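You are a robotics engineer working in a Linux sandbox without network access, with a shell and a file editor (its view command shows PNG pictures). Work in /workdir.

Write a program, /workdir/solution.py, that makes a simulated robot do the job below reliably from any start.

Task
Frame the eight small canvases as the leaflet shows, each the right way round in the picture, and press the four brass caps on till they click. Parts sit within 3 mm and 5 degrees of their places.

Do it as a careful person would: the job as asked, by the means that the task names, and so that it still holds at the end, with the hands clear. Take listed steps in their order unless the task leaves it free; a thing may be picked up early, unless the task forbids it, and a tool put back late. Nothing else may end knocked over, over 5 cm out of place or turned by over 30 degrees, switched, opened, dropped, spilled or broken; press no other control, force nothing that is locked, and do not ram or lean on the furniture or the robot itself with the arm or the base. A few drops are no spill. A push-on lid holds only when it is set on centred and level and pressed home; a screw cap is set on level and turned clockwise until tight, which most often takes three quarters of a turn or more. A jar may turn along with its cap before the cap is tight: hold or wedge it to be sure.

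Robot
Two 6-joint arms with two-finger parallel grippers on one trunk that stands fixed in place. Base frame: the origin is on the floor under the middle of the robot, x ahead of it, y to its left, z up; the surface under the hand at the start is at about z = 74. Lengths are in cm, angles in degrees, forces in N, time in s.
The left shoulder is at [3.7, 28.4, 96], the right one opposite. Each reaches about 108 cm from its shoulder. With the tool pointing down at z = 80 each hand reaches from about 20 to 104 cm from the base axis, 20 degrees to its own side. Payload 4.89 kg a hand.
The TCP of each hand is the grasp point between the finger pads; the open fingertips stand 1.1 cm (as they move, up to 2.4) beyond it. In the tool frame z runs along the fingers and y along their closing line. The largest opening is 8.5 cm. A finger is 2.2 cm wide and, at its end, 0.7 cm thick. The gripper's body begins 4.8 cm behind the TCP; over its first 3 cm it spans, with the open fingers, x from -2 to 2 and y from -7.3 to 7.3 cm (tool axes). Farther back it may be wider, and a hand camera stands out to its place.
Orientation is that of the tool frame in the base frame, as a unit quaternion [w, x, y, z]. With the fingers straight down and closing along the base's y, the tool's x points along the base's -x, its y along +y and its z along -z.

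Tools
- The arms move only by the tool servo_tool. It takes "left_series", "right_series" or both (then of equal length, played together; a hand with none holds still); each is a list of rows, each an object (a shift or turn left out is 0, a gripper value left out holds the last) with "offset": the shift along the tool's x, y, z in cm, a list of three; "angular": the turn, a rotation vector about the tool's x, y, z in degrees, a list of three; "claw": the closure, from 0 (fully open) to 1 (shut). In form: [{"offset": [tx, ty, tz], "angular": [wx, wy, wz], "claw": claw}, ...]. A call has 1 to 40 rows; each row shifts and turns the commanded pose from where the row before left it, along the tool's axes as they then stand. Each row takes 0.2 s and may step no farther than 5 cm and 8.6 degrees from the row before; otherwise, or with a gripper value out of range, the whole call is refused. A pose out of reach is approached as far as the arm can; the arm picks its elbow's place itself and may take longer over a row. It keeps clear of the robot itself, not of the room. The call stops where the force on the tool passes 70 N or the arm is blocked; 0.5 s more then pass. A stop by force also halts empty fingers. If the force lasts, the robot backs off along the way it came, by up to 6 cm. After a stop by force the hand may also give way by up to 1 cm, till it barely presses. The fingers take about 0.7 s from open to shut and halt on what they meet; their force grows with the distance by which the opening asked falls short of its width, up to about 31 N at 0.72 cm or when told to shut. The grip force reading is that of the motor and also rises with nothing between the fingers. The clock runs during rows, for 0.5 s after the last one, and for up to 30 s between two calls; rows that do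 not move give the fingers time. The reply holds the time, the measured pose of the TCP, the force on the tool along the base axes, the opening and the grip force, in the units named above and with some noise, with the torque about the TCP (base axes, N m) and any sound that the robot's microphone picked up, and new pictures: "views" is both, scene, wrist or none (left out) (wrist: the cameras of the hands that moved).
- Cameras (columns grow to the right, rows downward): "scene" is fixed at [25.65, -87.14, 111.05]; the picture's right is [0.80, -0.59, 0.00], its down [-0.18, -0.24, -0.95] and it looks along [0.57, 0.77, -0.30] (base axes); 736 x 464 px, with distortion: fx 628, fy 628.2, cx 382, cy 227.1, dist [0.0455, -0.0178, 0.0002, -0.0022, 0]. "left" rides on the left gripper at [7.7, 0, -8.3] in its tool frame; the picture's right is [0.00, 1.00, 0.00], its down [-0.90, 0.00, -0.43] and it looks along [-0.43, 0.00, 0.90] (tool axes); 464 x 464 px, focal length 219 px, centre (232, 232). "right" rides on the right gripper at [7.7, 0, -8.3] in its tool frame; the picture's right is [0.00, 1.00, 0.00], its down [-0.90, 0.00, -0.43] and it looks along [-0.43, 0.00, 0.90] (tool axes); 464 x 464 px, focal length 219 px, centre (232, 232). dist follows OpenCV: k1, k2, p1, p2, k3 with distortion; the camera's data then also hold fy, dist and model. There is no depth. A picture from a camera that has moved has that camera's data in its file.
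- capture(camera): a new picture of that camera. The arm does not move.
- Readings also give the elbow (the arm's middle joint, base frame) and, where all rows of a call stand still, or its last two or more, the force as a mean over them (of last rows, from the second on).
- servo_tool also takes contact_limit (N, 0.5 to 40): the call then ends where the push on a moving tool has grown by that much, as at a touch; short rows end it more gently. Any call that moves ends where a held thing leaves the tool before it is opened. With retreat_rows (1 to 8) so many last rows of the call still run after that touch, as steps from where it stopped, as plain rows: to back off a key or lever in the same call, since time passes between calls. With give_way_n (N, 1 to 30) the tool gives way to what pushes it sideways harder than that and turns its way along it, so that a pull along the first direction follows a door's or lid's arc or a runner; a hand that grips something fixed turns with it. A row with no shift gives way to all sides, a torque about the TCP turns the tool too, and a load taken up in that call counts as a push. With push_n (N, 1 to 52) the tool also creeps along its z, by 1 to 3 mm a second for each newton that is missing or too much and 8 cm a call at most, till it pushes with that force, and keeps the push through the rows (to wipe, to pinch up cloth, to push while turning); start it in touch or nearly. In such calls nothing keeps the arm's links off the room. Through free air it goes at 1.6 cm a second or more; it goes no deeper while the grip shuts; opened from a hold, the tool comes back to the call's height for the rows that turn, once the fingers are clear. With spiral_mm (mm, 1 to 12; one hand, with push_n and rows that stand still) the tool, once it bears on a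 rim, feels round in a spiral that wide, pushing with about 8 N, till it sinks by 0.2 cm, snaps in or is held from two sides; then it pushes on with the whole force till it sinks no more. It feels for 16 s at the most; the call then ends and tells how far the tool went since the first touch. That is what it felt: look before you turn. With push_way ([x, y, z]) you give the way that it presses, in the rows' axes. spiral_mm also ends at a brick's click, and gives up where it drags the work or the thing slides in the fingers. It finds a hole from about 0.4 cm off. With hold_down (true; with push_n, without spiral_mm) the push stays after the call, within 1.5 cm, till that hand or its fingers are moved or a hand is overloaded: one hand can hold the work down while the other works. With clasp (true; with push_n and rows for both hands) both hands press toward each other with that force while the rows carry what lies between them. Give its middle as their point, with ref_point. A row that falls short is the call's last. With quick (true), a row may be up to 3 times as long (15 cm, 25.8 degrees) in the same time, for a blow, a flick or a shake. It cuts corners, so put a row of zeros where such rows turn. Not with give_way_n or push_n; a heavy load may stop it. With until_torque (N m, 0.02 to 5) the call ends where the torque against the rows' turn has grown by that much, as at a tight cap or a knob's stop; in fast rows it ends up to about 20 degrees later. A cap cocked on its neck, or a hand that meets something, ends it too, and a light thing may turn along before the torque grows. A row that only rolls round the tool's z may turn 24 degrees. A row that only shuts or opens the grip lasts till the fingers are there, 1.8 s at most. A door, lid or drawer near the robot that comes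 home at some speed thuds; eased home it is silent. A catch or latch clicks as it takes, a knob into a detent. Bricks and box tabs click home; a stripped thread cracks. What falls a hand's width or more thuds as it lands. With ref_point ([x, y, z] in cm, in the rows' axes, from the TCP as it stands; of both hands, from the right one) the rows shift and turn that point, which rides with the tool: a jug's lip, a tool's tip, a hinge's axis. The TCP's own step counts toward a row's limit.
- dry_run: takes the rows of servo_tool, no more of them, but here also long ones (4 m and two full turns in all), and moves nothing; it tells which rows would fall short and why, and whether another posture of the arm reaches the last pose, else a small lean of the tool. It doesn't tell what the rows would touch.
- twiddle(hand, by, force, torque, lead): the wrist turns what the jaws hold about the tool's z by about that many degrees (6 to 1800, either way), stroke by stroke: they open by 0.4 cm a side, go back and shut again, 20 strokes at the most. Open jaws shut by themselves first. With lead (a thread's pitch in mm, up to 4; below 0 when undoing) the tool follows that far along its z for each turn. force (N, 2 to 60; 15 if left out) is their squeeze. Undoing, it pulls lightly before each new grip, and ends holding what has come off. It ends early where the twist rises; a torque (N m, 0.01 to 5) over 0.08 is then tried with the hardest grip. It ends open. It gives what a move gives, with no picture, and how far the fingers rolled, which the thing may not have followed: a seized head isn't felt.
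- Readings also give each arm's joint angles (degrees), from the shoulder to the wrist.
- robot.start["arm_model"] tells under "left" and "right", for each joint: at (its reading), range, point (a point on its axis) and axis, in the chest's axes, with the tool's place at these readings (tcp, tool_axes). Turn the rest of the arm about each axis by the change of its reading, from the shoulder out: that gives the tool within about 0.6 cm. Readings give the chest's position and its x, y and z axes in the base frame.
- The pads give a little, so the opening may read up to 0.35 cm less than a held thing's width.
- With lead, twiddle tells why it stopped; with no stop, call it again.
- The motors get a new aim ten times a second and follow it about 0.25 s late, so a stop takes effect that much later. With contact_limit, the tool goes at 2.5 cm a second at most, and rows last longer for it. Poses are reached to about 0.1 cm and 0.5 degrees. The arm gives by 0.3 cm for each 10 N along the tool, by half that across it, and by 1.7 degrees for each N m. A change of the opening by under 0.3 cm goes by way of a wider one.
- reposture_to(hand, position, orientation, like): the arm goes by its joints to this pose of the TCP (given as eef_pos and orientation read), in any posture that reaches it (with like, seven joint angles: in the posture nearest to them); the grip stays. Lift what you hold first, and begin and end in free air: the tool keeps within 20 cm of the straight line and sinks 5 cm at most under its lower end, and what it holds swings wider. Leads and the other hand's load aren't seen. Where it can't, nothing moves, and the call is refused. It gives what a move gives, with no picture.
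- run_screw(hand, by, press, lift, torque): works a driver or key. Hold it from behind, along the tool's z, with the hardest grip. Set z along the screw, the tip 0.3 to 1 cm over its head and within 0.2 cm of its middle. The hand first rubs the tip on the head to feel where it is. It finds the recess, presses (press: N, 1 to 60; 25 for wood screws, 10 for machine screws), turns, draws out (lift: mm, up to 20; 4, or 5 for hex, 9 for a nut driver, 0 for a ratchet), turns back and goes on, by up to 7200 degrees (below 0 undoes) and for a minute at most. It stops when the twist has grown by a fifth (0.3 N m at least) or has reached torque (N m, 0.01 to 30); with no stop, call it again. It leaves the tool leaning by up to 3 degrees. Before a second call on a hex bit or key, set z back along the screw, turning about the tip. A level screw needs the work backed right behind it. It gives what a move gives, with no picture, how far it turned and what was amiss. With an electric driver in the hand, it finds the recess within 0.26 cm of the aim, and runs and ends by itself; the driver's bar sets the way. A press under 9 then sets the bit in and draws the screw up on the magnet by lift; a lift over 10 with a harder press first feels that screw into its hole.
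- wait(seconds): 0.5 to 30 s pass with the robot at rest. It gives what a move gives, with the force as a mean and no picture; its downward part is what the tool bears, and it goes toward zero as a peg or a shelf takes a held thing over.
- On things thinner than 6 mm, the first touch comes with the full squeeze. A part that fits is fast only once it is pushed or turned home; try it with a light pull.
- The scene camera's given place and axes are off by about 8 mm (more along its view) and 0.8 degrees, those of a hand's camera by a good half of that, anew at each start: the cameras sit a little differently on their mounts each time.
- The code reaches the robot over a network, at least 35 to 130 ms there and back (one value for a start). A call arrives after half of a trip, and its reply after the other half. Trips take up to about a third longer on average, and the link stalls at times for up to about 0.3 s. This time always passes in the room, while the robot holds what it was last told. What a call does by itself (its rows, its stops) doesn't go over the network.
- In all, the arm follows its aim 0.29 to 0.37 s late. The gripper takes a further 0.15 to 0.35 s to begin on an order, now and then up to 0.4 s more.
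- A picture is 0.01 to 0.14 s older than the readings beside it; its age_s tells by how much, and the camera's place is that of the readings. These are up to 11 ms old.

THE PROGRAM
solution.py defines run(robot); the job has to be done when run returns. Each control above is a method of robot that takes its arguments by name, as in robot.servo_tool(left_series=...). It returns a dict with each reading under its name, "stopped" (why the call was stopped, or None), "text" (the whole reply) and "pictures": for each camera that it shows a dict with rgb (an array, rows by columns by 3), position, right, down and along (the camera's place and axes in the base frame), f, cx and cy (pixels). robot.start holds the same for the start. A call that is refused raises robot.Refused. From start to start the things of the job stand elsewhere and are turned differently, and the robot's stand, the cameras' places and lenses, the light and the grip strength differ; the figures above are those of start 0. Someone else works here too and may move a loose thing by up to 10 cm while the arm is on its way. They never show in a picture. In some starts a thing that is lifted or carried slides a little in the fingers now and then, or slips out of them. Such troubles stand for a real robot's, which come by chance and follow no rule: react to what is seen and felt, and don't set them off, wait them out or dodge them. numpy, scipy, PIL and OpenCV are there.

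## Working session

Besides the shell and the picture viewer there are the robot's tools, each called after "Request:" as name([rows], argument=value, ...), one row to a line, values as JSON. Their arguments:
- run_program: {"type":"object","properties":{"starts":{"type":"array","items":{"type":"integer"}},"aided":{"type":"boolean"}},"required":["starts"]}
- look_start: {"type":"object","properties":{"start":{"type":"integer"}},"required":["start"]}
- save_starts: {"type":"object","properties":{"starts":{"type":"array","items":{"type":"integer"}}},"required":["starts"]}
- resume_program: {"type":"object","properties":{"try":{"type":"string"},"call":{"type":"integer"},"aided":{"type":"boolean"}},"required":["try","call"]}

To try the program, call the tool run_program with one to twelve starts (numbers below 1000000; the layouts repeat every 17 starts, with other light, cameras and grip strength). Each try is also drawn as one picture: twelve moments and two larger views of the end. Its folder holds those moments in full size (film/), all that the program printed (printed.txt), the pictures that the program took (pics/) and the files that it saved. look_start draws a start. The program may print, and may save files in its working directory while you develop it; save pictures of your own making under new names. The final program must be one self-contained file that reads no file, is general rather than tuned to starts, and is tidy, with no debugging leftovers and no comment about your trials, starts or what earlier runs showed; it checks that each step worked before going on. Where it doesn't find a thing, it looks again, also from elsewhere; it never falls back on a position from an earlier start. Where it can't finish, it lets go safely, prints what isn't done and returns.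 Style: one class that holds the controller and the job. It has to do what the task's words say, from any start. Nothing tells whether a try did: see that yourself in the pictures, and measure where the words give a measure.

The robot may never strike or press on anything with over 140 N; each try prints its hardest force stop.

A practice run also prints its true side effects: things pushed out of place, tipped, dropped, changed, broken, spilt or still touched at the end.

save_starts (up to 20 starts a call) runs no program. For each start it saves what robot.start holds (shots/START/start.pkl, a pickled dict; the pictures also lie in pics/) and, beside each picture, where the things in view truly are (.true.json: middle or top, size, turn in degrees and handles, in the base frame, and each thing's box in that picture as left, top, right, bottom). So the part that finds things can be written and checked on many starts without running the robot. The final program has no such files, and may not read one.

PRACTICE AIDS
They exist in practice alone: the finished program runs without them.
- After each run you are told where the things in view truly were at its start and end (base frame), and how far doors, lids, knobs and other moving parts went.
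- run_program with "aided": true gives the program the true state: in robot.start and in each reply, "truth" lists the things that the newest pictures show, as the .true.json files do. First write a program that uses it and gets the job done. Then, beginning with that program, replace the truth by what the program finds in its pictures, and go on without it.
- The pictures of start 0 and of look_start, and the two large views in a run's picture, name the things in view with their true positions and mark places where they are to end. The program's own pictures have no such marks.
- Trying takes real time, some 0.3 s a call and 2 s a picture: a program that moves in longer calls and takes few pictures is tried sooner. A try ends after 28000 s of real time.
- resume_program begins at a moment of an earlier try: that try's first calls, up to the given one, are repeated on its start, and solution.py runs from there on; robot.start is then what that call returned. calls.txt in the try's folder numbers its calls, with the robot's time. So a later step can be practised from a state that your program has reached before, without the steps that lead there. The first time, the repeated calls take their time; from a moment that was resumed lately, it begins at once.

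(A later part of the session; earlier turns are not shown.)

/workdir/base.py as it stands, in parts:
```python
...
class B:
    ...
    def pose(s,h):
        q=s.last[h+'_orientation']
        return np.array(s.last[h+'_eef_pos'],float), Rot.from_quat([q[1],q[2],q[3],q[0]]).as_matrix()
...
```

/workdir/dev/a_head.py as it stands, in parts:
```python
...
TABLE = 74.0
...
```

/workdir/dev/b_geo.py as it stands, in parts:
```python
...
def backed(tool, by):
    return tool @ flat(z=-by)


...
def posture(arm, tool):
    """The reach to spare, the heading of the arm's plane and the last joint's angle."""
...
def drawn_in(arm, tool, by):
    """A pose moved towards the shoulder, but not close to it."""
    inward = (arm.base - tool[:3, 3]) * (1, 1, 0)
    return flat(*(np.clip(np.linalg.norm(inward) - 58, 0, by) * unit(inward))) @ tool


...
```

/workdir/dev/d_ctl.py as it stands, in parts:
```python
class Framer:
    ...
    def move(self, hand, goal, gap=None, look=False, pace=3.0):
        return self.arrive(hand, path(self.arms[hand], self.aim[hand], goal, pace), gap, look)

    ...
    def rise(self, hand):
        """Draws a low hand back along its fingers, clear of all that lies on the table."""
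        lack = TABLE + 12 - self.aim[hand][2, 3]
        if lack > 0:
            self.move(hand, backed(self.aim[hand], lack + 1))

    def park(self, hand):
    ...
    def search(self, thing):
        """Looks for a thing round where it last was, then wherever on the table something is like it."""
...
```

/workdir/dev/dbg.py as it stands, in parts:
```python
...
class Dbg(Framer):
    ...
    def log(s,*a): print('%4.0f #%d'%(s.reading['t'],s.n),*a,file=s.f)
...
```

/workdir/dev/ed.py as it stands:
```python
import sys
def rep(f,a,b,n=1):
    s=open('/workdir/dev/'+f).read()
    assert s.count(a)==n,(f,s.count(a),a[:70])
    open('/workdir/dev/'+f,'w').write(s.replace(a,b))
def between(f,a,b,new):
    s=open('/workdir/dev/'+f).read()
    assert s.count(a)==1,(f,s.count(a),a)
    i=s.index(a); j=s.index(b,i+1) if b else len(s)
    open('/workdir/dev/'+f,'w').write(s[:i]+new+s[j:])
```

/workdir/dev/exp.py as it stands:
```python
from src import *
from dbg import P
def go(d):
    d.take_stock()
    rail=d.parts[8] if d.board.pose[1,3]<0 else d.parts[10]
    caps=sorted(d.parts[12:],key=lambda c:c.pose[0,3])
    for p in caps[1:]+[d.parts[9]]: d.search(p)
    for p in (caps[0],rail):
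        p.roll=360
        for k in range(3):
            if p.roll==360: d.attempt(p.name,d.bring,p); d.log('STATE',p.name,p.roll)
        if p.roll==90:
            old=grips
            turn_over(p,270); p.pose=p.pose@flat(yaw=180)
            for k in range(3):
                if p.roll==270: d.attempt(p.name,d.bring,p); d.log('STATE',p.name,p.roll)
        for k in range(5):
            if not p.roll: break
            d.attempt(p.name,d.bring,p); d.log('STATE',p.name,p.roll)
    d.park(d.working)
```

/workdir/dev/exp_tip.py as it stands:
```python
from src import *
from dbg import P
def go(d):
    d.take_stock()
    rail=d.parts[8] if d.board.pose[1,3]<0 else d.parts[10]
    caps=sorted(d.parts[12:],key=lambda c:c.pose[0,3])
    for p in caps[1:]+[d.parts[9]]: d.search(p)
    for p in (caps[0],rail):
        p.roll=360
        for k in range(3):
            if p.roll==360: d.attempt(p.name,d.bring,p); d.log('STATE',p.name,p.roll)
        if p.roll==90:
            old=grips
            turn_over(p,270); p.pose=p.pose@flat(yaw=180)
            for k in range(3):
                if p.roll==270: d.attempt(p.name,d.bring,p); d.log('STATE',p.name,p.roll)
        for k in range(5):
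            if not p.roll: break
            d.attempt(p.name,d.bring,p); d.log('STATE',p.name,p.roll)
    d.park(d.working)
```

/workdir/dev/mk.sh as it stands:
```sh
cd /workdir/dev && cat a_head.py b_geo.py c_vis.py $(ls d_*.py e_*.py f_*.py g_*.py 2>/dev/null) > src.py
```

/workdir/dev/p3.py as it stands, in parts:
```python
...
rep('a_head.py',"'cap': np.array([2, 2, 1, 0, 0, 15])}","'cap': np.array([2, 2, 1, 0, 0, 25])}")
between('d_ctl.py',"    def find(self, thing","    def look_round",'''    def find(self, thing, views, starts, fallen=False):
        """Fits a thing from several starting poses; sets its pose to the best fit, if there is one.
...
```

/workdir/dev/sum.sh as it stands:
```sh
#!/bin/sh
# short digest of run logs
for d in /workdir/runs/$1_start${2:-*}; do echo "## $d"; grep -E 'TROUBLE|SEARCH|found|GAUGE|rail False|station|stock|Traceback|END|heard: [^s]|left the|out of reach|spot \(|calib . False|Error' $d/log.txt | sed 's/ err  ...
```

```bash
cd /workdir; for s in 13 14; do echo "## $s"; grep -v -E '    fit|calib|=====|let go|released' runs/020_start$s/log.txt | sed 's/ t0.0//g; s/ 74.00//g; s/ F \[.*\] gap/ gap/' | cut -c1-170 | awk '!seen[substr($0,11,45)]++' | head -60; done
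```

```text
## 13
  71 #27 stock; standing 308 missing []
  71 #27 SEARCH cap (91.97 -24.12 y-0.97) TRUE [92.0, -24.1] z74.0 y-103.0 t0
 114 #32   rank cap v22 True r0:1.00 r90/45:0.71 r90/90:0.67 r90/135:0.63
 114 #32 found cap roll 0 (91.97 -24.12 y-0.44) TRUE [92.0, -24.1] z74.0 y-103.0 t0
 114 #32 SEARCH cap (94.08 -31.34 y-0.72) TRUE [94.1, -31.4] z74.0 y27.0 t0
 124 #35   rank cap v25 True r0:1.00 r90/45:0.76 r90/135:0.69 r90/270:0.63
 124 #35 found cap roll 0 (94.08 -31.35 y3.38) TRUE [94.1, -31.4] z74.0 y27.0 t0
 124 #35 SEARCH cap (95.88 -38.53 y-1.70) TRUE [95.9, -38.5] z74.0 y-29.0 t0
 134 #38   rank cap v28 True r0:1.00 r90/45:0.71 r90/135:0.67 r90/270:0.67
 134 #38 found cap roll 0 (95.89 -38.52 y-1.58) TRUE [95.9, -38.5] z74.0 y-29.0 t0
 134 #38 SEARCH long rail (81.38 -18.39 y176.58) TRUE [81.4, -18.4] z74.0 y-3.0 t0
 143 #41   rank long rail v31 True r0:1.00
 143 #41 found long rail roll 0 (81.40 -18.37 y176.54) TRUE [81.4, -18.4] z74.0 y-3.0 t0
 143 #41 plan cap (89.78 -39.88 y0.21) right tipping place None spot (90.00 -45.00 y180.00) 2.9s
 163 #46   servo  err [0 0 0 0 0 0] gap 1.68
 176 #51   servo c2.5 left 0.65 err [.55 -.06 -.35 -.04 .10 .07] gap 1.68 TOUCH
 181 #54 SEARCH cap (90.00 -45.00 y180.00) TRUE [90.0, -45.8] z73.8 y1.0 t90
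 182 #55   servo raised the arm fell short None gap 2.06
 182 #55   servo left -1.82 err [.07 -.09 3.20 -.47 -.18 -.15] gap 2.06 right hand out of reach, approached as far as the arm can: row 1 (row 1: joint 3 at its end (1 is 
 182 #55 TROUBLE RuntimeError('the arm fell short')
 184 #57   servo left -1.73 err [.01 -.22 2.95 -.15 -.07 .11] gap 2.88 right hand out of reach, approached as far as the arm can: row 1 (row 1: joint 3 at its end (1 is a
 184 #57 STATE cap 360
 184 #57 plan cap (90.00 -45.00 y180.00) right tipping place None spot (90.00 -45.00 y180.00) 2.2s
 191 #58 plan cap (89.99 -45.87 y-180.00) right tipping place None spot (90.00 -45.00 y180.00) 2.2s
 200 #63   servo  err [0 0 0 0 0 0] gap 1.63
 209 #68   servo c2.5 left 0.73 err [.57 -.02 -.45 -.11 -.18 -.15] gap 1.63 TOUCH
 215 #72   servo left -2.03 err [-.02 -.17 3.41 -.18 -.18 0] gap 2.07 right hand out of reach, approached as far as the arm can: row 1 (row 1: joint 3 at its end (1 is at
 217 #74   servo left -1.72 err [.04 -.23 2.96 -.36 0 0] gap 2.91 right hand out of reach, approached as far as the arm can: row 1 (row 1: joint 3 at its end (1 is at the
 224 #75 plan cap (89.98 -46.40 y-180.00) right tipping place None spot (90.00 -45.00 y180.00) 2.1s
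 233 #80   servo  err [0 0 0 0 0 0] gap 1.65
 242 #85   servo c2.5 left 0.73 err [.52 0 -.52 .40 .15 .11] gap 1.65 TOUCH
 248 #89   servo left -2.40 err [-.05 -.13 4.00 -.32 .04 -.44] gap 2.09 right hand out of reach, approached as far as the arm can: row 1 (row 1: joint 3 at its end (1 is 
 250 #91   servo raised the arm fell short None gap 2.88
 250 #91   servo left -1.83 err [.11 -.14 3.25 -.40 -.33 .25] gap 2.88 right hand out of reach, approached as far as the arm can: row 1 (row 1: joint 3 at its end (1 is a
 252 #93   servo left -1.67 err [-.01 -.19 2.79 -.22 -.07 -.11] gap 3.68 right hand out of reach, approached as far as the arm can: row 1 (row 1: joint 3 at its end (1 is
 259 #94 plan cap (89.97 -46.39 y-180.00) right tipping place None spot (90.00 -45.00 y180.00) 2.1s
 277 #104   servo c2.5 left 0.63 err [.52 -.06 -.34 .11 .08 -.04] gap 1.63 TOUCH
 281 #107 SEARCH cap (90.00 -45.00 y180.00) TRUE [89.8, -45.7] z74.0 y17.0 t0
 282 #108   servo raised the arm fell short None gap 2.08
 282 #108   servo left -2.00 err [-.02 -.09 3.35 -.40 .18 .07] gap 2.08 right hand out of reach, approached as far as the arm can: row 1 (row 1: joint 3 at its end (1 is 
 282 #108 TROUBLE RuntimeError('the arm fell short')
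 284 #110   servo left -1.69 err [.10 -.18 3.02 -.33 -.11 .11] gap 2.89 right hand out of reach, approached as far as the arm can: row 1 (row 1: joint 3 at its end (1 is 
 287 #112   servo left -1.47 err [-.02 -.14 2.47 -.40 -.11 -.11] gap 3.69 right hand out of reach, approached as far as the arm can: row 1 (row 1: joint 3 at its end (1 i
 287 #112 STATE cap 360
 287 #112 plan cap (90.00 -45.00 y180.00) right tipping place None spot (90.00 -45.00 y180.00) 2.2s
 300 #117   servo  err [0 0 0 0 0 0] gap 1.64
 308 #122   servo c2.5 left 0.73 err [.58 -.04 -.43 .22 .16 .11] gap 1.64 TOUCH
 313 #125 SEARCH cap (90.00 -45.00 y180.00) TRUE [91.1, -45.9] z73.7 y1.0 t90
 314 #126   servo left -2.43 err [0 -.10 4.13 -.18 -.04 0] gap 2.09 right hand out of reach, approached as far as the arm can: row 1 (row 1: joint 3 at its end (1 is at t
 316 #128   servo left -1.87 err [.05 -.16 3.23 -.36 -.43 -.55] gap 2.88 right hand out of reach, approached as far as the arm can: row 1 (row 1: joint 3 at its end (1 is
 318 #130   servo left -1.67 err [.02 -.18 2.82 -.36 0 .36] gap 3.68 right hand out of reach, approached as far as the arm can: row 1 (row 1: joint 3 at its end (1 is at 
 325 #131 plan cap (91.09 -45.97 y-180.00) right tipping place None spot (90.00 -45.00 y180.00) 2.2s
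 334 #136   servo  err [0 0 0 0 0 0] gap 1.67
 343 #141   servo c2.5 left 0.69 err [.54 -.02 -.43 -.04 -.18 .07] gap 1.67 TOUCH
 347 #144 SEARCH cap (90.00 -45.00 y180.00) TRUE [89.9, -45.9] z74.0 y45.0 t180
 348 #145   servo left -1.98 err [.12 -.15 3.51 -.14 0 -.07] gap 2.04 right hand out of reach, approached as far as the arm can: row 1 (row 1: joint 3 at its end (1 is at
 350 #147   servo left -1.72 err [.02 -.21 2.93 -.40 -.18 .07] gap 2.81 right hand out of reach, approached as far as the arm can: row 1 (row 1: joint 3 at its end (1 is 
 357 #148 plan cap (89.92 -46.30 y-180.00) right tipping place None spot (90.00 -45.00 y180.00) 2.0s
 376 #158   servo c2.5 left 0.62 err [.52 .06 -.34 -.04 -.26 -.11] gap 1.64 TOUCH
 381 #161 SEARCH cap (90.00 -45.00 y180.00) TRUE [90.1, -45.9] z73.6 y0.0 t90
## 14
  73 #27 stock; standing 400 missing []
  73 #27 SEARCH cap (95.00 -41.15 y-1.02) TRUE [95.0, -41.1] z74.0 y-88.0 t0
 117 #32   rank cap v22 True r0:1.00 r90/135:0.70 r90/45:0.67
 117 #32 found cap roll 0 (95.00 -41.15 y-2.45) TRUE [95.0, -41.1] z74.0 y-88.0 t0
 117 #32 SEARCH cap (105.58 -40.37 y0.17) TRUE [108.7, -35.1] z74.0 y122.0 t0
 126 #35   rank cap v25 True r0:1.00 r90/270:0.79 r90/315:0.73 r90/225:0.72
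 126 #35 found cap roll 0 (105.53 -40.35 y-0.54) TRUE [108.7, -35.1] z74.0 y122.0 t0
 126 #35 SEARCH cap (108.83 -35.17 y-0.19) TRUE [108.7, -35.1] z74.0 y122.0 t0
 136 #38   rank cap v28 True r0:1.00 r90/270:0.82 r90/315:0.81 r90/225:0.75
 136 #38 found cap roll 0 (108.78 -35.13 y5.92) TRUE [108.7, -35.1] z74.0 y122.0 t0
 136 #38 SEARCH long rail (79.75 -31.75 y-0.59) TRUE [79.7, -31.7] z74.0 y-1.0 t0
 145 #41   rank long rail v31 True r0:0.95 r180:0.61
 145 #41 found long rail roll 0 (79.72 -31.76 y-0.58) TRUE [79.7, -31.7] z74.0 y-1.0 t0
 145 #41 plan cap (90.42 -37.68 y0.30) right tipping place None spot (66.00 -3.00 y30.00) 5.8s
 164 #43 SEARCH cap (90.38 -37.59 y0.30) TRUE [90.4, -37.7] z74.0 y-86.0 t0
 174 #47   rank cap v36 True r0:1.00 r90/90:0.65 r90/45:0.64 r90/135:0.64
 174 #47 found cap roll 0 (90.43 -37.66 y-0.01) TRUE [90.4, -37.7] z74.0 y-86.0 t0
 174 #47 plan cap (90.43 -37.66 y-0.01) right (0, 0, 0) place (14.45 -10.55 3.39 y0.00) spot None 2.0s
 187 #52   servo  err [0 0 0 0 0 0] gap 1.68
 198 #58   servo c4 left 0.47 err [.01 .01 -.47 -.10 -.01 -.17] gap 1.68 TOUCH
 201 #59   servo p9 s4  err [0 0 0 0 0 0] gap 1.68 the right went: [-0.09, -0.04, -0.76] heard: snap stopped in row 2 (right hand): sank; 
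 205 #62 STATE cap 0
 205 #62 TROUBLE RuntimeError('there is no room to set it upright')
 205 #62 STATE long rail 360
 227 #63 END real 325s cpu 88s
```

```bash
cd /workdir/dev; python - <<'EOF'
from ed import *
rep('d_ctl.py',"""        lack = TABLE + 12 - self.aim[hand][2, 3]
        if lack > 0:
            self.move(hand, backed(self.aim[hand], lack + 1))
""","""        arm, lack = self.arms[hand], TABLE + 12 - self.aim[hand][2, 3]
        if lack > 0:
            tool = backed(self.aim[hand], (lack + 1) / -self.aim[hand][2, 2])
            self.move(hand, drawn_in(arm, tool, 1.5 * max(1 - posture(arm, tool)[0], 0)))
""")
rep('exp.py',"    for p in caps[1:]+[d.parts[9]]: d.search(p)\n","")
rep('exp.py',"d.parts[8] if d.board.pose[1,3]<0 else d.parts[10]","d.parts[10]")
rep('exp.py',"for p in (caps[0],rail):","for p in (rail,caps[0]):")
EOF
sh mk.sh; cp exp.py exp_tip.py; cat > /workdir/dev/tl.sh <<'EOF'
for d in /workdir/runs/$1_start${2:-*}; do echo "## $d"; grep -E 'TROUBLE|rank|found|plan|c2.5|Trace|Error' $d/log.txt | sed 's/ t0.0//g; s/ 74.00//g; s/ err \[[^]]*\]//; s/place None//' | cut -c10-150; done
EOF
```

```text
(no output)
```

Request:
run_program(starts=[3,15], aided=true)

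```text
start 3: the program ran to its end; ended at 487 s after 172 calls; force stops 0; side effects: none; picture: runs/021_start3/film.png
truly, at the start (base frame, cm): backing board middle [83.0, 14.6, 76.2], turned -92.0 degrees; blue mini canvas middle [91.6, 60.9, 74.8], turned -75.0 degrees; yellow mini canvas middle [65.0, 41.3, 74.8], turned -155.0 degrees; orange mini canvas middle [91.6, 49.3, 74.8], turned -60.0 degrees; purple mini canvas middle [77.1, 37.4, 74.8], turned 88.0 degrees; teal mini canvas middle [95.3, 38.9, 74.8], turned 116.0 degrees; green mini canvas middle [71.5, 66.1, 74.8], turned -36.0 degrees; brown mini canvas middle [68.9, 54.1, 74.8], turned 85.0 degrees; red mini canvas middle [79.9, 44.5, 74.8], turned -85.0 degrees; long frame rail middle [86.6, -6.8, 75.2], turned 3.0 degrees; long frame rail middle [79.6, -14.3, 75.2], turned -1.0 degrees; short frame rail middle [76.5, -18.5, 75.2], turned 1.0 degrees; short frame rail middle [73.4, -25.9, 75.2], turned 3.0 degrees; corner cap middle [92.7, -19.2, 74.8], turned -88.0 degrees; corner cap middle [90.8, -24.0, 74.8], turned -109.0 degrees; corner cap middle [105.9, -19.3, 74.8], turned -104.0 degrees
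truly, at the end (base frame, cm): backing board middle [83.0, 14.6, 76.2], turned -92.0 degrees; blue mini canvas middle [91.6, 60.9, 74.8], turned -75.0 degrees; yellow mini canvas middle [65.0, 41.3, 74.8], turned -155.0 degrees; orange mini canvas middle [91.6, 49.3, 74.8], turned -60.0 degrees; purple mini canvas middle [77.1, 37.4, 74.8], turned 88.0 degrees; teal mini canvas middle [95.3, 38.9, 74.8], turned 116.0 degrees; green mini canvas middle [71.5, 66.1, 74.8], turned -36.0 degrees; brown mini canvas middle [68.9, 54.1, 74.8], turned 85.0 degrees; red mini canvas middle [79.9, 44.5, 74.8], turned -85.0 degrees; long frame rail middle [86.6, -6.8, 75.2], turned 3.0 degrees; long frame rail middle [79.6, -14.3, 75.2], turned -1.0 degrees; short frame rail middle [83.9, -43.8, 75.2], turned 0.0 degrees; short frame rail middle [73.4, -25.9, 75.2], turned 3.0 degrees; corner cap middle [92.7, -19.2, 74.8], turned -88.0 degrees; corner cap middle [66.0, -45.9, 74.8], turned 158.0 degrees; corner cap middle [105.9, -19.3, 74.8], turned -104.0 degrees

start 15: the program ran to its end; ended at 491 s after 180 calls; force stops 0; side effects: none; picture: runs/021_start15/film.png
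truly, at the start (base frame, cm): backing board middle [81.0, -5.0, 76.2], turned -90.0 degrees; blue mini canvas middle [83.8, 48.2, 74.8], turned 173.0 degrees; yellow mini canvas middle [71.7, 17.1, 74.8], turned 116.0 degrees; orange mini canvas middle [94.4, 30.1, 74.8], turned -154.0 degrees; purple mini canvas middle [85.8, 21.1, 74.8], turned 84.0 degrees; teal mini canvas middle [98.9, 7.5, 74.8], turned 37.0 degrees; green mini canvas middle [71.6, 42.3, 74.8], turned 131.0 degrees; brown mini canvas middle [70.9, 25.6, 74.8], turned 98.0 degrees; red mini canvas middle [81.8, 30.7, 74.8], turned -91.0 degrees; long frame rail middle [88.2, -24.8, 75.2], turned 3.0 degrees; long frame rail middle [79.5, -32.0, 75.2], turned 8.0 degrees; short frame rail middle [75.1, -38.7, 75.2], turned -5.0 degrees; short frame rail middle [75.7, -44.4, 75.2], turned 6.0 degrees; corner cap middle [96.5, -41.8, 74.8], turned 29.0 degrees; corner cap middle [90.0, -52.6, 74.8], turned 142.0 degrees; corner cap middle [102.7, -33.8, 74.8], turned 122.0 degrees
truly, at the end (base frame, cm): backing board middle [81.0, -5.0, 76.2], turned -90.0 degrees; blue mini canvas middle [83.8, 48.2, 74.8], turned 173.0 degrees; yellow mini canvas middle [71.7, 17.1, 74.8], turned 116.0 degrees; orange mini canvas middle [94.4, 30.1, 74.8], turned -154.0 degrees; purple mini canvas middle [85.8, 21.1, 74.8], turned 84.0 degrees; teal mini canvas middle [98.9, 7.5, 74.8], turned 37.0 degrees; green mini canvas middle [71.6, 42.3, 74.8], turned 131.0 degrees; brown mini canvas middle [70.9, 25.6, 74.8], turned 98.0 degrees; red mini canvas middle [81.8, 30.7, 74.8], turned -91.0 degrees; long frame rail middle [88.2, -24.8, 75.2], turned 3.0 degrees; long frame rail middle [79.5, -32.0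, 75.2], turned 8.0 degrees; short frame rail middle [75.1, -38.7, 75.2], turned -5.0 degrees; short frame rail middle [81.0, -47.0, 75.2], turned 0.0 degrees; corner cap middle [96.5, -41.8, 74.8], turned 29.0 degrees; corner cap middle [81.0, -54.9, 74.8], turned 166.0 degrees; corner cap middle [102.7, -33.8, 74.8], turned 122.0 degrees
cap: it slipped out of the fingers
```

```bash
sh /workdir/dev/tl.sh 021
```

```text
## /workdir/runs/021_start15
plan short rail (75.67 -44.40 y5.96) right tipping  spot (78.00 -48.00 y180.00) 2.4s
  servo c2.5 left 0.61 F [0 .70 .70] T [.01 .06 -.03] gap 1.99 TOUCH
  rank short rail v25 True r90/0:0.92
found short rail roll 90 (78.02 -49.06 y-0.44) TRUE [78.0, -49.1] z74.0 y180.0 t90
plan short rail (78.02 -49.06 y179.56) right tipping  spot (81.00 -45.00 y180.00) 2.9s
  servo c2.5 left 0.64 F [.20 .90 1.00] T [.03 -.07 .02] gap 2.4 TOUCH
  rank short rail v31 True r180:0.99
found short rail roll 180 (80.99 -46.83 y0.16) TRUE [81.0, -46.8] z74.0 y-180.0 t180
plan short rail (80.99 -46.83 y0.16) right tipping  spot (81.00 -48.00 y180.00) 2.1s
  servo c2.5 left 0.59 F [.30 .40 .60] T [.02 .01 0] gap 2.0 TOUCH
  rank short rail v37 True r90/180:1.00 r90/0:0.64
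found short rail roll 90 (81.10 -49.65 y179.97) TRUE [81.1, -49.6] z74.0 y0.0 t90
plan short rail (81.10 -49.65 y179.97) right tipping  spot (81.00 -45.00 y180.00) 2.1s
  servo c2.5 left 0.67 F [-.50 .50 .80] T [.01 -.01 .01] gap 2.39 TOUCH
  rank short rail v43 True r0:0.99
found short rail roll 0 (81.01 -46.95 y0.38) TRUE [81.0, -47.0] z74.0 y0.0 t0
plan cap (90.01 -52.63 y-0.75) right tipping  spot (84.00 -54.00 y180.00) 3.5s
 TROUBLE RuntimeError('it slipped out of the fingers')
 plan cap (88.88 -53.13 y-68.29) right tipping  spot (84.00 -54.00 y180.00) 2.6s
   rank cap v49 True r180:0.97 r90/0:0.66 r0:0.65 r90/180:0.65
 found cap roll 180 (87.26 -51.01 y-5.40) TRUE [87.2, -51.0] z74.0 y6.0 t180
 plan cap (87.26 -51.01 y-5.40) right tipping  spot (81.00 -54.00 y180.00) 2.7s
   servo c2.5 left 0.72 F [0 -.10 1.40] T [.02 .03 -.03] gap 1.62 TOUCH
   rank cap v55 True r90/180:0.95 r90/90:0.80 r90/270:0.77 r0:0.72
 found cap roll 90 (80.98 -54.86 y178.72) TRUE [81.0, -54.9] z73.8 y180.0 t90
 plan cap (80.98 -54.86 y-1.28) right tipping  spot (81.00 -54.00 y180.00) 2.5s
   servo c2.5 left 0.77 F [-.10 .60 .40] T [0 -.03 -.01] gap 1.63 TOUCH
   rank cap v61 True r180:0.98 r90/225:0.75 r90/180:0.68 r90/270:0.66
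 found cap roll 180 (81.06 -54.96 y6.29) TRUE [81.0, -55.0] z74.0 y16.0 t180
 plan cap (81.06 -54.96 y6.29) right tipping  spot (81.00 -54.00 y180.00) 2.9s
   servo c2.5 left 0.66 F [0 .40 1.60] T [-.01 .02 0] gap 1.69 TOUCH
   rank cap v67 True r90/180:0.98 r90/90:0.84 r90/270:0.82 r0:0.73
 found cap roll 90 (80.96 -54.84 y-179.20) TRUE [81.0, -54.9] z73.8 y-178.0 t90
 plan cap (80.96 -54.84 y-179.20) right tipping  spot (81.00 -54.00 y180.00) 1.8s
   servo c2.5 left 0.73 F [-.30 .50 .50] T [.02 0 .01] gap 1.65 TOUCH
   rank cap v73 True r0:1.00 r90/135:0.70 r90/90:0.69 r90/315:0.63
 found cap roll 0 (80.99 -54.90 y-6.57) TRUE [81.0, -54.9] z74.0 y166.0 t0
## /workdir/runs/021_start3
plan short rail (76.52 -18.53 y0.89) right tipping  spot (84.00 -45.00 y180.00) 2.4s
  servo c2.5 left 0.61 F [-1.00 .40 1.40] T [.04 -.06 .01] gap 1.98 TOUCH
  rank short rail v25 True r90/0:0.92 r90/180:0.63
found short rail roll 90 (84.04 -46.02 y-0.37) TRUE [84.0, -46.0] z74.0 y180.0 t90
plan short rail (84.04 -46.02 y179.63) right tipping  spot (84.00 -42.00 y180.00) 1.3s
  servo c2.5 left 0.62 F [.10 0 -.10] T [-.01 -.01 -.03] gap 2.38 TOUCH
  rank short rail v31 True r180:0.99
found short rail roll 180 (83.97 -43.80 y0.61) TRUE [84.0, -43.8] z74.0 y-179.0 t180
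plan short rail (83.97 -43.80 y0.61) right tipping  spot (84.00 -45.00 y180.00) 1.9s
  servo c2.5 left 0.63 F [.60 .50 .80] T [.03 .06 -.02] gap 1.98 TOUCH
  rank short rail v37 True r90/180:0.98 r90/0:0.69
found short rail roll 90 (83.95 -46.73 y-179.92) TRUE [83.9, -46.7] z74.0 y0.0 t90
plan short rail (83.95 -46.73 y-179.92) right tipping  spot (84.00 -42.00 y180.00) 0.9s
  servo c2.5 left 0.67 F [.80 .20 .30] T [.01 .06 0] gap 2.41 TOUCH
  rank short rail v43 True r0:0.98
found short rail roll 0 (83.89 -43.83 y-0.12) TRUE [83.9, -43.8] z74.0 y0.0 t0
plan cap (90.75 -24.03 y-1.21) right tipping  spot (66.00 -45.00 y180.00) 5.9s
   servo c2.5 left 0.70 F [-.70 -.50 .30] T [.02 .04 .01] gap 1.62 TOUCH
   rank cap v49 True r90/0:1.00 r90/90:0.70 r90/180:0.68 r90/270:0.68
 found cap roll 90 (66.58 -45.93 y0.46) TRUE [66.6, -45.9] z73.7 y0.0 t90
 plan cap (66.58 -45.93 y-179.54) right tipping  spot (66.00 -45.00 y180.00) 2.6s
   servo c2.5 left 0.75 F [-.70 -.30 1.70] T [.01 0 -.03] gap 1.7 TOUCH
   rank cap v55 True r180:1.00 r90/315:0.75 r90/225:0.73 r90/180:0.62
 found cap roll 180 (66.02 -45.79 y-7.17) TRUE [66.0, -45.8] z74.0 y-37.0 t180
 plan cap (66.02 -45.79 y-7.17) right tipping  spot (66.00 -45.00 y180.00) 2.6s
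   servo c2.5 left 0.71 F [-.10 .10 .10] T [.01 .02 .03] gap 1.68 TOUCH
   rank cap v61 True r90/180:1.00 r90/270:0.71 r90/0:0.70 r90/90:0.65
 found cap roll 90 (65.96 -45.96 y179.39) TRUE [66.0, -46.0] z73.7 y180.0 t90
 plan cap (65.96 -45.96 y179.39) right tipping  spot (66.00 -45.00 y180.00) 2.1s
   rank cap v66 True r90/90:0.94 r90/270:0.78 r0:0.70 r90/0:0.66
 found cap roll 90 (67.94 -36.05 y105.05) TRUE [67.9, -36.0] z73.7 y106.0 t90
 plan cap (67.94 -36.05 y105.05) right tipping  spot (66.00 -45.00 y180.00) 2.5s
   servo c2.5 left 0.69 F [.80 -.10 1.80] T [.01 .02 -.01] gap 1.69 TOUCH
   rank cap v72 True r0:1.00 r90/135:0.70 r90/90:0.62
 found cap roll 0 (66.05 -45.92 y11.42) TRUE [66.0, -45.9] z74.0 y158.0 t0
```

```bash
cd /workdir/dev; : > exp.py; mkdir -p bak/v021 && cp a_head.py b_geo.py c_vis.py d_ctl.py e_job.py src.py bak/v021/; df -h /workdir | tail -1; du -sh /workdir/runs
```

```text
/dev/vda        252G  6.2G   75G   8% /
4.7G	/workdir/runs
```

Request:
run_program(starts=[2,6,9,13,15,16], aided=true)

```text
start 2: the program ran to its end; ended at 663 s after 328 calls; force stops 0; side effects: none; picture: runs/022_start2/film.png
truly, at the start (base frame, cm): backing board middle [78.6, 3.0, 76.2], turned -13.0 degrees; blue mini canvas middle [79.0, 45.0, 74.8], turned 116.0 degrees; yellow mini canvas middle [70.3, 26.4, 74.8], turned 106.0 degrees; orange mini canvas middle [95.3, 36.7, 74.8], turned -178.0 degrees; purple mini canvas middle [81.2, 24.8, 74.8], turned 75.0 degrees; teal mini canvas middle [95.9, 24.2, 74.8], turned -116.0 degrees; green mini canvas middle [68.8, 52.3, 74.8], turned 28.0 degrees; brown mini canvas middle [68.4, 38.0, 74.8], turned -48.0 degrees; red mini canvas middle [86.0, 33.7, 74.8], turned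 -82.0 degrees; long frame rail middle [80.2, -16.8, 75.2], turned -9.0 degrees; long frame rail middle [79.5, -25.8, 75.2], turned -10.0 degrees; short frame rail middle [75.0, -33.5, 75.2], turned 0.0 degrees; short frame rail middle [72.3, -49.6, 75.2], turned -48.0 degrees; corner cap middle [86.7, -42.0, 74.8], turned -160.0 degrees; corner cap middle [84.1, -48.4, 74.8], turned 70.0 degrees; corner cap middle [92.4, -40.2, 74.8], turned 115.0 degrees
truly, at the end (base frame, cm): backing board middle [79.0, 2.9, 76.2], turned -13.0 degrees; blue mini canvas middle [70.7, 9.4, 75.9], turned -14.0 degrees; yellow mini canvas middle [77.0, 8.0, 75.9], turned -13.0 degrees; orange mini canvas middle [83.1, 6.6, 75.9], turned -13.0 degrees; purple mini canvas middle [89.4, 5.2, 75.9], turned -13.0 degrees; teal mini canvas middle [68.6, 0.7, 75.9], turned -13.0 degrees; green mini canvas middle [75.0, -0.7, 75.9], turned -13.0 degrees; brown mini canvas middle [81.1, -2.2, 75.9], turned -13.0 degrees; red mini canvas middle [87.4, -3.5, 75.9], turned -13.0 degrees; long frame rail middle [76.6, -7.4, 76.3], turned -13.0 degrees; long frame rail middle [81.3, 13.2, 76.3], turned -13.0 degrees; short frame rail middle [64.9, 6.2, 76.3], turned 77.0 degrees; short frame rail middle [93.1, -0.3, 76.3], turned 77.0 degrees; corner cap middle [62.6, -4.1, 78.4], turned -130.0 degrees; corner cap middle [67.3, 16.5, 78.4], turned 120.0 degrees; corner cap middle [95.5, 10.0, 78.4], turned 67.0 degrees
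purple: it slipped out of the fingers
teal: it slipped out of the fingers
The picture is framed and all four caps clicked.

start 6: the program ran to its end; ended at 708 s after 358 calls; force stops 0; side effects: none; picture: runs/022_start6/film.png
truly, at the start (base frame, cm): backing board middle [78.3, 0.6, 76.2], turned 93.0 degrees; blue mini canvas middle [92.9, 49.5, 74.8], turned 44.0 degrees; yellow mini canvas middle [69.0, 24.4, 74.8], turned 94.0 degrees; orange mini canvas middle [94.6, 31.6, 74.8], turned 132.0 degrees; purple mini canvas middle [79.5, 23.7, 74.8], turned 86.0 degrees; teal mini canvas middle [93.5, 22.2, 74.8], turned -82.0 degrees; green mini canvas middle [69.6, 47.0, 74.8], turned -140.0 degrees; brown mini canvas middle [73.4, 36.6, 74.8], turned 97.0 degrees; red mini canvas middle [82.3, 34.7, 74.8], turned -171.0 degrees; long frame rail middle [80.3, -21.0, 75.2], turned -2.0 degrees; long frame rail middle [85.8, -27.9, 75.2], turned 2.0 degrees; short frame rail middle [74.8, -33.0, 75.2], turned -2.0 degrees; short frame rail middle [78.4, -49.1, 75.2], turned 5.0 degrees; corner cap middle [85.6, -39.3, 74.8], turned -66.0 degrees; corner cap middle [101.6, -41.8, 74.8], turned -122.0 degrees; corner cap middle [89.4, -32.8, 74.8], turned -111.0 degrees
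truly, at the end (base frame, cm): backing board middle [76.6, -2.1, 76.2], turned 90.0 degrees; blue mini canvas middle [81.1, 7.6, 75.9], turned -90.0 degrees; yellow mini canvas middle [81.1, 1.1, 75.9], turned -89.0 degrees; orange mini canvas middle [81.1, -5.3, 75.9], turned -89.0 degrees; purple mini canvas middle [81.2, -11.6, 75.9], turned -90.0 degrees; teal mini canvas middle [72.2, 7.4, 75.9], turned -89.0 degrees; green mini canvas middle [72.1, 1.0, 75.9], turned -90.0 degrees; brown mini canvas middle [72.3, -5.4, 75.9], turned -90.0 degrees; red mini canvas middle [72.2, -11.8, 75.9], turned -90.0 degrees; long frame rail middle [87.3, -2.0, 76.3], turned 90.0 degrees; long frame rail middle [66.0, -2.2, 76.3], turned 90.0 degrees; short frame rail middle [76.7, -16.6, 76.3], turned 0.0 degrees; short frame rail middle [76.5, 12.4, 76.3], turned 0.0 degrees; corner cap middle [66.0, 12.3, 78.4], turned -26.0 degrees; corner cap middle [87.1, 12.4, 78.4], turned -86.0 degrees; corner cap middle [66.2, -16.6, 78.4], turned -96.0 degrees
The picture is framed and all four caps clicked.

start 9: the program ran to its end; ended at 702 s after 333 calls; force stops 0; side effects: none; picture: runs/022_start9/film.png
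truly, at the start (base frame, cm): backing board middle [79.8, 13.5, 76.2], turned -88.0 degrees; blue mini canvas middle [93.8, 57.6, 74.8], turned 46.0 degrees; yellow mini canvas middle [69.6, 35.6, 74.8], turned -73.0 degrees; orange mini canvas middle [96.9, 45.7, 74.8], turned 100.0 degrees; purple mini canvas middle [79.4, 37.2, 74.8], turned -5.0 degrees; teal mini canvas middle [95.5, 35.3, 74.8], turned -82.0 degrees; green mini canvas middle [75.0, 68.4, 74.8], turned 31.0 degrees; brown mini canvas middle [69.8, 49.3, 74.8], turned 78.0 degrees; red mini canvas middle [81.3, 49.9, 74.8], turned -59.0 degrees; long frame rail middle [81.1, -6.8, 75.2], turned 1.0 degrees; long frame rail middle [86.9, -11.2, 75.2], turned 0.0 degrees; short frame rail middle [74.7, -16.3, 75.2], turned -3.0 degrees; short frame rail middle [74.2, -34.1, 75.2], turned -83.0 degrees; corner cap middle [89.8, -18.7, 74.8], turned -64.0 degrees; corner cap middle [85.8, -28.3, 74.8], turned 14.0 degrees; corner cap middle [105.3, -9.9, 74.8], turned -158.0 degrees
truly, at the end (base frame, cm): backing board middle [75.8, 11.0, 76.2], turned -89.0 degrees; blue mini canvas middle [80.1, 20.7, 75.9], turned -89.0 degrees; yellow mini canvas middle [80.1, 14.2, 75.9], turned -89.0 degrees; orange mini canvas middle [80.4, 8.0, 75.9], turned -89.0 degrees; purple mini canvas middle [80.4, 1.5, 75.9], turned -89.0 degrees; teal mini canvas middle [71.2, 20.6, 75.9], turned -89.0 degrees; green mini canvas middle [71.3, 14.1, 75.9], turned -89.0 degrees; brown mini canvas middle [71.4, 7.7, 75.9], turned -89.0 degrees; red mini canvas middle [71.5, 1.3, 75.9], turned -89.0 degrees; long frame rail middle [65.2, 10.8, 76.3], turned 91.0 degrees; long frame rail middle [86.4, 11.3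, 76.3], turned -89.0 degrees; short frame rail middle [75.5, 25.5, 76.3], turned 1.0 degrees; short frame rail middle [76.0, -3.5, 76.3], turned 1.0 degrees; corner cap middle [65.5, -3.6, 78.4], turned -50.0 degrees; corner cap middle [86.6, -3.2, 78.4], turned 32.0 degrees; corner cap middle [86.1, 25.7, 78.4], turned -152.0 degrees
brown: it slipped out of the fingers
The picture is framed and all four caps clicked.

start 13: the program ran to its end; ended at 666 s after 326 calls; force stops 0; side effects: none; picture: runs/022_start13/film.png
truly, at the start (base frame, cm): backing board middle [86.3, 7.4, 76.2], turned -93.0 degrees; blue mini canvas middle [82.6, 51.6, 74.8], turned -9.0 degrees; yellow mini canvas middle [68.9, 29.8, 74.8], turned -123.0 degrees; orange mini canvas middle [95.8, 42.2, 74.8], turned 99.0 degrees; purple mini canvas middle [82.5, 29.0, 74.8], turned 79.0 degrees; teal mini canvas middle [100.9, 29.7, 74.8], turned -63.0 degrees; green mini canvas middle [71.8, 51.5, 74.8], turned -160.0 degrees; brown mini canvas middle [69.5, 40.6, 74.8], turned -73.0 degrees; red mini canvas middle [81.8, 41.0, 74.8], turned -57.0 degrees; long frame rail middle [78.7, -13.4, 75.2], turned 0.0 degrees; long frame rail middle [81.4, -18.4, 75.2], turned -3.0 degrees; short frame rail middle [75.6, -26.5, 75.2], turned -13.0 degrees; short frame rail middle [72.3, -38.3, 75.2], turned -23.0 degrees; corner cap middle [92.0, -24.1, 74.8], turned -103.0 degrees; corner cap middle [89.8, -39.9, 74.8], turned -160.0 degrees; corner cap middle [94.1, -31.4, 74.8], turned 27.0 degrees
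truly, at the end (base frame, cm): backing board middle [75.4, 4.9, 76.2], turned -90.0 degrees; blue mini canvas middle [79.9, 14.6, 75.9], turned -90.0 degrees; yellow mini canvas middle [79.8, 8.1, 75.9], turned -90.0 degrees; orange mini canvas middle [79.8, 1.7, 75.9], turned -89.0 degrees; purple mini canvas middle [80.0, -4.7, 75.9], turned -89.0 degrees; teal mini canvas middle [71.0, 14.4, 75.9], turned -89.0 degrees; green mini canvas middle [70.9, 8.1, 75.9], turned -90.0 degrees; brown mini canvas middle [71.0, 1.6, 75.9], turned -90.0 degrees; red mini canvas middle [71.0, -4.8, 75.9], turned -90.0 degrees; long frame rail middle [86.1, 5.0, 76.3], turned -90.0 degrees; long frame rail middle [64.8, 4.8, 76.3], turned 90.0 degrees; short frame rail middle [75.5, -9.6, 76.3], turned 0.0 degrees; short frame rail middle [75.3, 19.4, 76.3], turned 0.0 degrees; corner cap middle [86.1, -9.5, 78.4], turned -93.0 degrees; corner cap middle [85.9, 19.4, 78.4], turned -110.0 degrees; corner cap middle [64.8, 19.2, 78.4], turned 67.0 degrees
long rail: it slipped out of the fingers
The picture is framed and all four caps clicked.

start 15: the program ran to its end; ended at 650 s after 317 calls; force stops 0; side effects: none; picture: runs/022_start15/film.png
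truly, at the start (base frame, cm): backing board middle [81.0, -5.0, 76.2], turned -90.0 degrees; blue mini canvas middle [83.8, 48.2, 74.8], turned 173.0 degrees; yellow mini canvas middle [71.7, 17.1, 74.8], turned 116.0 degrees; orange mini canvas middle [94.4, 30.1, 74.8], turned -154.0 degrees; purple mini canvas middle [85.8, 21.1, 74.8], turned 84.0 degrees; teal mini canvas middle [98.9, 7.5, 74.8], turned 37.0 degrees; green mini canvas middle [71.6, 42.3, 74.8], turned 131.0 degrees; brown mini canvas middle [70.9, 25.6, 74.8], turned 98.0 degrees; red mini canvas middle [81.8, 30.7, 74.8], turned -91.0 degrees; long frame rail middle [88.2, -24.8, 75.2], turned 3.0 degrees; long frame rail middle [79.5, -32.0, 75.2], turned 8.0 degrees; short frame rail middle [75.1, -38.7, 75.2], turned -5.0 degrees; short frame rail middle [75.7, -44.4, 75.2], turned 6.0 degrees; corner cap middle [96.5, -41.8, 74.8], turned 29.0 degrees; corner cap middle [90.0, -52.6, 74.8], turned 142.0 degrees; corner cap middle [102.7, -33.8, 74.8], turned 122.0 degrees
truly, at the end (base frame, cm): backing board middle [77.0, -5.4, 76.2], turned -90.0 degrees; blue mini canvas middle [81.4, 4.2, 75.9], turned -90.0 degrees; yellow mini canvas middle [81.4, -2.3, 75.9], turned -90.0 degrees; orange mini canvas middle [81.4, -8.7, 75.9], turned -91.0 degrees; purple mini canvas middle [81.4, -15.1, 75.9], turned -90.0 degrees; teal mini canvas middle [72.6, 4.3, 75.9], turned -90.0 degrees; green mini canvas middle [72.5, -2.3, 75.9], turned -90.0 degrees; brown mini canvas middle [72.6, -8.7, 75.9], turned -90.0 degrees; red mini canvas middle [72.4, -14.9, 75.9], turned -90.0 degrees; long frame rail middle [87.6, -5.5, 76.3], turned 90.0 degrees; long frame rail middle [66.3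, -5.4, 76.3], turned 90.0 degrees; short frame rail middle [77.1, 9.1, 76.3], turned 0.0 degrees; short frame rail middle [76.9, -19.9, 76.3], turned 0.0 degrees; corner cap middle [66.3, -19.8, 78.4], turned 168.0 degrees; corner cap middle [87.4, -19.9, 78.4], turned 120.0 degrees; corner cap middle [87.6, 9.0, 78.4], turned 148.0 degrees
The picture is framed and all four caps clicked.

start 16: the program ran to its end; ended at 681 s after 270 calls; force stops 0; side effects: none; picture: runs/022_start16/film.png
truly, at the start (base frame, cm): backing board middle [80.5, 1.7, 76.2], turned -168.0 degrees; blue mini canvas middle [96.3, 50.3, 74.8], turned 57.0 degrees; yellow mini canvas middle [66.3, 23.0, 74.8], turned -4.0 degrees; orange mini canvas middle [96.2, 37.1, 74.8], turned 101.0 degrees; purple mini canvas middle [76.7, 25.9, 74.8], turned 64.0 degrees; teal mini canvas middle [92.8, 26.4, 74.8], turned -155.0 degrees; green mini canvas middle [81.0, 45.2, 74.8], turned 70.0 degrees; brown mini canvas middle [70.2, 41.7, 74.8], turned -61.0 degrees; red mini canvas middle [82.0, 34.9, 74.8], turned -85.0 degrees; long frame rail middle [83.9, -18.2, 75.2], turned -179.0 degrees; long frame rail middle [82.0, -22.5, 75.2], turned -1.0 degrees; short frame rail middle [76.6, -27.0, 75.2], turned 2.0 degrees; short frame rail middle [81.6, -45.5, 75.2], turned -54.0 degrees; corner cap middle [96.2, -30.5, 74.8], turned -97.0 degrees; corner cap middle [94.3, -46.2, 74.8], turned -66.0 degrees; corner cap middle [101.3, -26.1, 74.8], turned -119.0 degrees
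truly, at the end (base frame, cm): backing board middle [79.0, -4.1, 76.2], turned -179.0 degrees; blue mini canvas middle [88.6, -8.5, 75.9], turned -179.0 degrees; yellow mini canvas middle [82.2, -8.5, 75.9], turned -179.0 degrees; orange mini canvas middle [75.8, -8.7, 75.9], turned -179.0 degrees; purple mini canvas middle [69.4, -8.8, 75.9], turned -179.0 degrees; teal mini canvas middle [88.6, 0.4, 75.9], turned -179.0 degrees; green mini canvas middle [82.1, 0.4, 75.9], turned -179.0 degrees; brown mini canvas middle [75.7, 0.3, 75.9], turned -179.0 degrees; red mini canvas middle [69.3, 0.3, 75.9], turned -179.0 degrees; long frame rail middle [84.0, -17.1, 75.2], turned -180.0 degrees; long frame rail middle [79.1, -14.7, 76.3], turned 1.0 degrees; short frame rail middle [78.0, -27.1, 75.2], turned 0.0 degrees; short frame rail middle [81.6, -45.5, 75.2], turned -54.0 degrees; corner cap middle [96.2, -30.5, 74.8], turned -97.0 degrees; corner cap middle [94.3, -46.2, 74.8], turned -66.0 degrees; corner cap middle [89.9, -36.2, 74.8], turned -128.0 degrees
long rail: it slipped out of the fingers
long rail: no grip reaches it
long rail: no grip reaches it
long rail: no grip reaches it
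long rail: no grip reaches it
Not fitted: long rail, short rail, short rail, cap, cap, cap, cap
```

```bash
sh /workdir/dev/sum.sh 022 '*' 170
```

```text
## /workdir/runs/022_start13
  72 #27 stock; standing 309 missing []
  72 #27 station (86.28 7.42 y-93.32) -> (75.28 5.42 y-89.32)
 123 #34 station (75.38 5.48 y-89.43) -> (75.38 5.48 y-89.43)
 410 #182 TROUBLE RuntimeError('it slipped out of the fingers')
 412 #184 SEARCH long rail (78.68 -13.37 y0.00) TRUE [78.6, -13.4] z74.0 y0.0 t0
 418 #187 found long rail roll 0 (78.53 -13.40 y0.30) TRUE [78.6, -13.4] z74.0 y0.0 t0
 481 #222   GAUGE [-.02 0 .13 0 0 -.07] (75.59 -13.01 79.38 y-179.43 t0.4) TRUE [75.6, -13.0] z79.2 y1.0 t0
 518 #247   GAUGE [-.02 0 .12 0 0 .11] (75.28 21.90 79.30 y-179.31 t0.3) TRUE [75.3, 21.9] z79.1 y1.0 t0
 666 #326 END real 893s cpu 81s
## /workdir/runs/022_start15
  72 #27 stock; standing 427 missing []
  72 #27 station (80.99 -5.01 y-90.08) -> (76.99 -5.01 y-90.08)
 120 #34 station (77.07 -4.93 y-89.76) -> (77.07 -4.93 y-89.76)
 456 #210   GAUGE [.03 .01 .10 0 0 -.06] (77.12 -23.16 79.27 y-0.40) TRUE [77.1, -23.1] z79.2 y0.0 t0
 650 #317 END real 903s cpu 72s
## /workdir/runs/022_start16
  73 #27 stock; standing 367 missing []
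  73 #27 station (80.52 1.66 y-167.63) -> (79.52 -4.34 y-179.63)
 122 #34 station (79.65 -4.09 y-178.77) -> (79.65 -4.09 y-178.77)
 227 #85 plan blue (96.42 50.27 y56.82) left (270, 6, 0) place None spot (72.00 18.00 y120.00) 3.1s
 449 #197 plan long rail (83.94 -18.17 y0.51) right (0, 0, -28) place None spot (84.00 15.00 y0.00) 2.2s
 462 #203   servo raised it slipped out of the fingers stopped in row 3 (right hand): the held thing left the tool; the commanded pose is now the measured one gap 0.0
 462 #203   servo left -3.97 F [-.30 .20 -.70] T [.04 .02 .01] gap 0.0 stopped in row 3 (right hand): the held thing left the tool; 
 462 #203 TROUBLE RuntimeError('it slipped out of the fingers')
 465 #205 SEARCH long rail (83.85 -17.96 y0.63) TRUE [84.0, -17.1] z74.0 y-180.0 t0
 471 #208 found long rail roll 0 (84.00 -17.11 y0.45) TRUE [84.0, -17.1] z74.0 y-180.0 t0
 523 #221 TROUBLE RuntimeError('no grip reaches it')
 523 #221 SEARCH long rail (84.00 -17.11 y0.45) TRUE [84.0, -17.1] z74.0 y-180.0 t0
 529 #224 found long rail roll 0 (83.99 -17.09 y0.41) TRUE [84.0, -17.1] z74.0 y-180.0 t0
 572 #232   GAUGE [.04 0 .12 0 0 .15] (78.00 -26.98 75.63 y0.23) TRUE [78.0, -27.0] z75.5 y0.0 t0
 581 #237 TROUBLE RuntimeError('no grip reaches it')
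 581 #237 SEARCH long rail (83.99 -17.09 y0.41) TRUE [84.0, -17.1] z74.0 y-180.0 t0
 586 #240 found long rail roll 0 (84.00 -17.12 y0.44) TRUE [84.0, -17.1] z74.0 y-180.0 t0
 612 #248   GAUGE [.05 0 .10 0 0 .11] (77.94 -26.99 75.59 y-0.27 t0.3) TRUE [77.9, -27.0] z75.5 y0.0 t0
 620 #253 TROUBLE RuntimeError('no grip reaches it')
 620 #253 SEARCH long rail (84.00 -17.12 y0.44) TRUE [84.0, -17.1] z74.0 y-180.0 t0
 626 #256 found long rail roll 0 (83.99 -17.14 y0.46) TRUE [84.0, -17.1] z74.0 y-180.0 t0
 670 #264   GAUGE [.03 0 .14 0 0 .20] (77.99 -26.88 75.67 y-0.03) TRUE [78.0, -26.9] z75.5 y0.0 t0
 678 #269 TROUBLE RuntimeError('no grip reaches it')
 681 #270 END real 922s cpu 206s
## /workdir/runs/022_start2
  71 #27 stock; standing 401 missing []
  71 #27 station (78.55 3.03 y-12.85) -> (78.55 3.03 y-12.85)
 119 #35   servo raised it slipped out of the fingers stopped in row 3 (left hand): the held thing left the tool; the commanded pose is now the measured one gap 0.0
 119 #35   servo left 0.05 F [.57 .20 -.83] T [.02 .04 -.01] gap 0.0 stopped in row 3 (left hand): the held thing left the tool; 
 119 #35 TROUBLE RuntimeError('it slipped out of the fingers')
 122 #37 SEARCH purple (88.73 5.29 y-12.94) TRUE [89.0, 5.3] z75.1 y-13.0 t0
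 128 #40 found purple roll 0 (88.99 5.26 75.12 y-13.31 t0.3) TRUE [89.0, 5.3] z75.1 y-13.0 t0
 329 #142   servo raised it slipped out of the fingers stopped in row 8 (left hand): the held thing left the tool; the commanded pose is now the measured one gap 0.03
 329 #142   servo left -0.03 F [-.40 .50 .80] T [-.03 -.03 -.03] gap 0.03 stopped in row 8 (left hand): the held thing left the tool; 
 329 #142 TROUBLE RuntimeError('it slipped out of the fingers')
 332 #144 SEARCH teal (84.62 14.44 y-72.97) TRUE [93.7, 22.3] z74.0 y-108.0 t0
 338 #147 found teal roll 0 (93.73 22.25 y-108.46) TRUE [93.7, 22.3] z74.0 y-108.0 t0
 663 #328 END real 932s cpu 78s
## /workdir/runs/022_start6
  71 #27 stock; standing 387 missing []
  71 #27 station (78.35 0.54 y-86.55) -> (76.35 -1.46 y-90.55)
 117 #34 station (76.55 -1.22 y-89.72) -> (76.55 -1.22 y-89.72)
 149 #52 SEARCH board (76.57 -1.23 y-89.72) TRUE [76.5, -1.2] z74.0 y90.0 t0
 159 #56 found board roll 0 (76.54 -1.22 y-89.69) TRUE [76.5, -1.2] z74.0 y90.0 t0
 440 #195   rail False 3.38:0.06/-0.9 3.26:0.03/0.5 3.10:0.08/-1.4 3.00:0.03/-1.3 2.92:-0.04/-0.5
 519 #247   rail False 2.36:0.23/1.4
 708 #358 END real 1029s cpu 102s
## /workdir/runs/022_start9
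  71 #27 stock; standing 235 missing []
  71 #27 station (79.77 13.55 y-88.48) -> (75.77 11.55 y-88.48)
 119 #34 station (75.84 11.61 y-88.60) -> (75.84 11.61 y-88.60)
 287 #116   servo raised it slipped out of the fingers stopped in row 13 (left hand): the held thing left the tool; the commanded pose is now the measured one gap 0.01
 287 #116   servo left 0.04 F [-.10 .80 -.30] T [-.08 -.05 .01] gap 0.01 stopped in row 13 (left hand): the held thing left the tool; 
 287 #116 TROUBLE RuntimeError('it slipped out of the fingers')
 289 #118 SEARCH brown (70.75 27.53 y-10.87) TRUE [70.3, 36.0] z74.0 y24.0 t0
 297 #121 found brown roll 0 (70.36 36.02 y24.15) TRUE [70.3, 36.0] z74.0 y24.0 t0
 520 #245   GAUGE [-.04 -.01 .15 0 0 .20] (75.40 29.24 79.25 y-178.83 t0.1) TRUE [75.4, 29.2] z79.1 y1.0 t0
 702 #333 END real 979s cpu 76s
```

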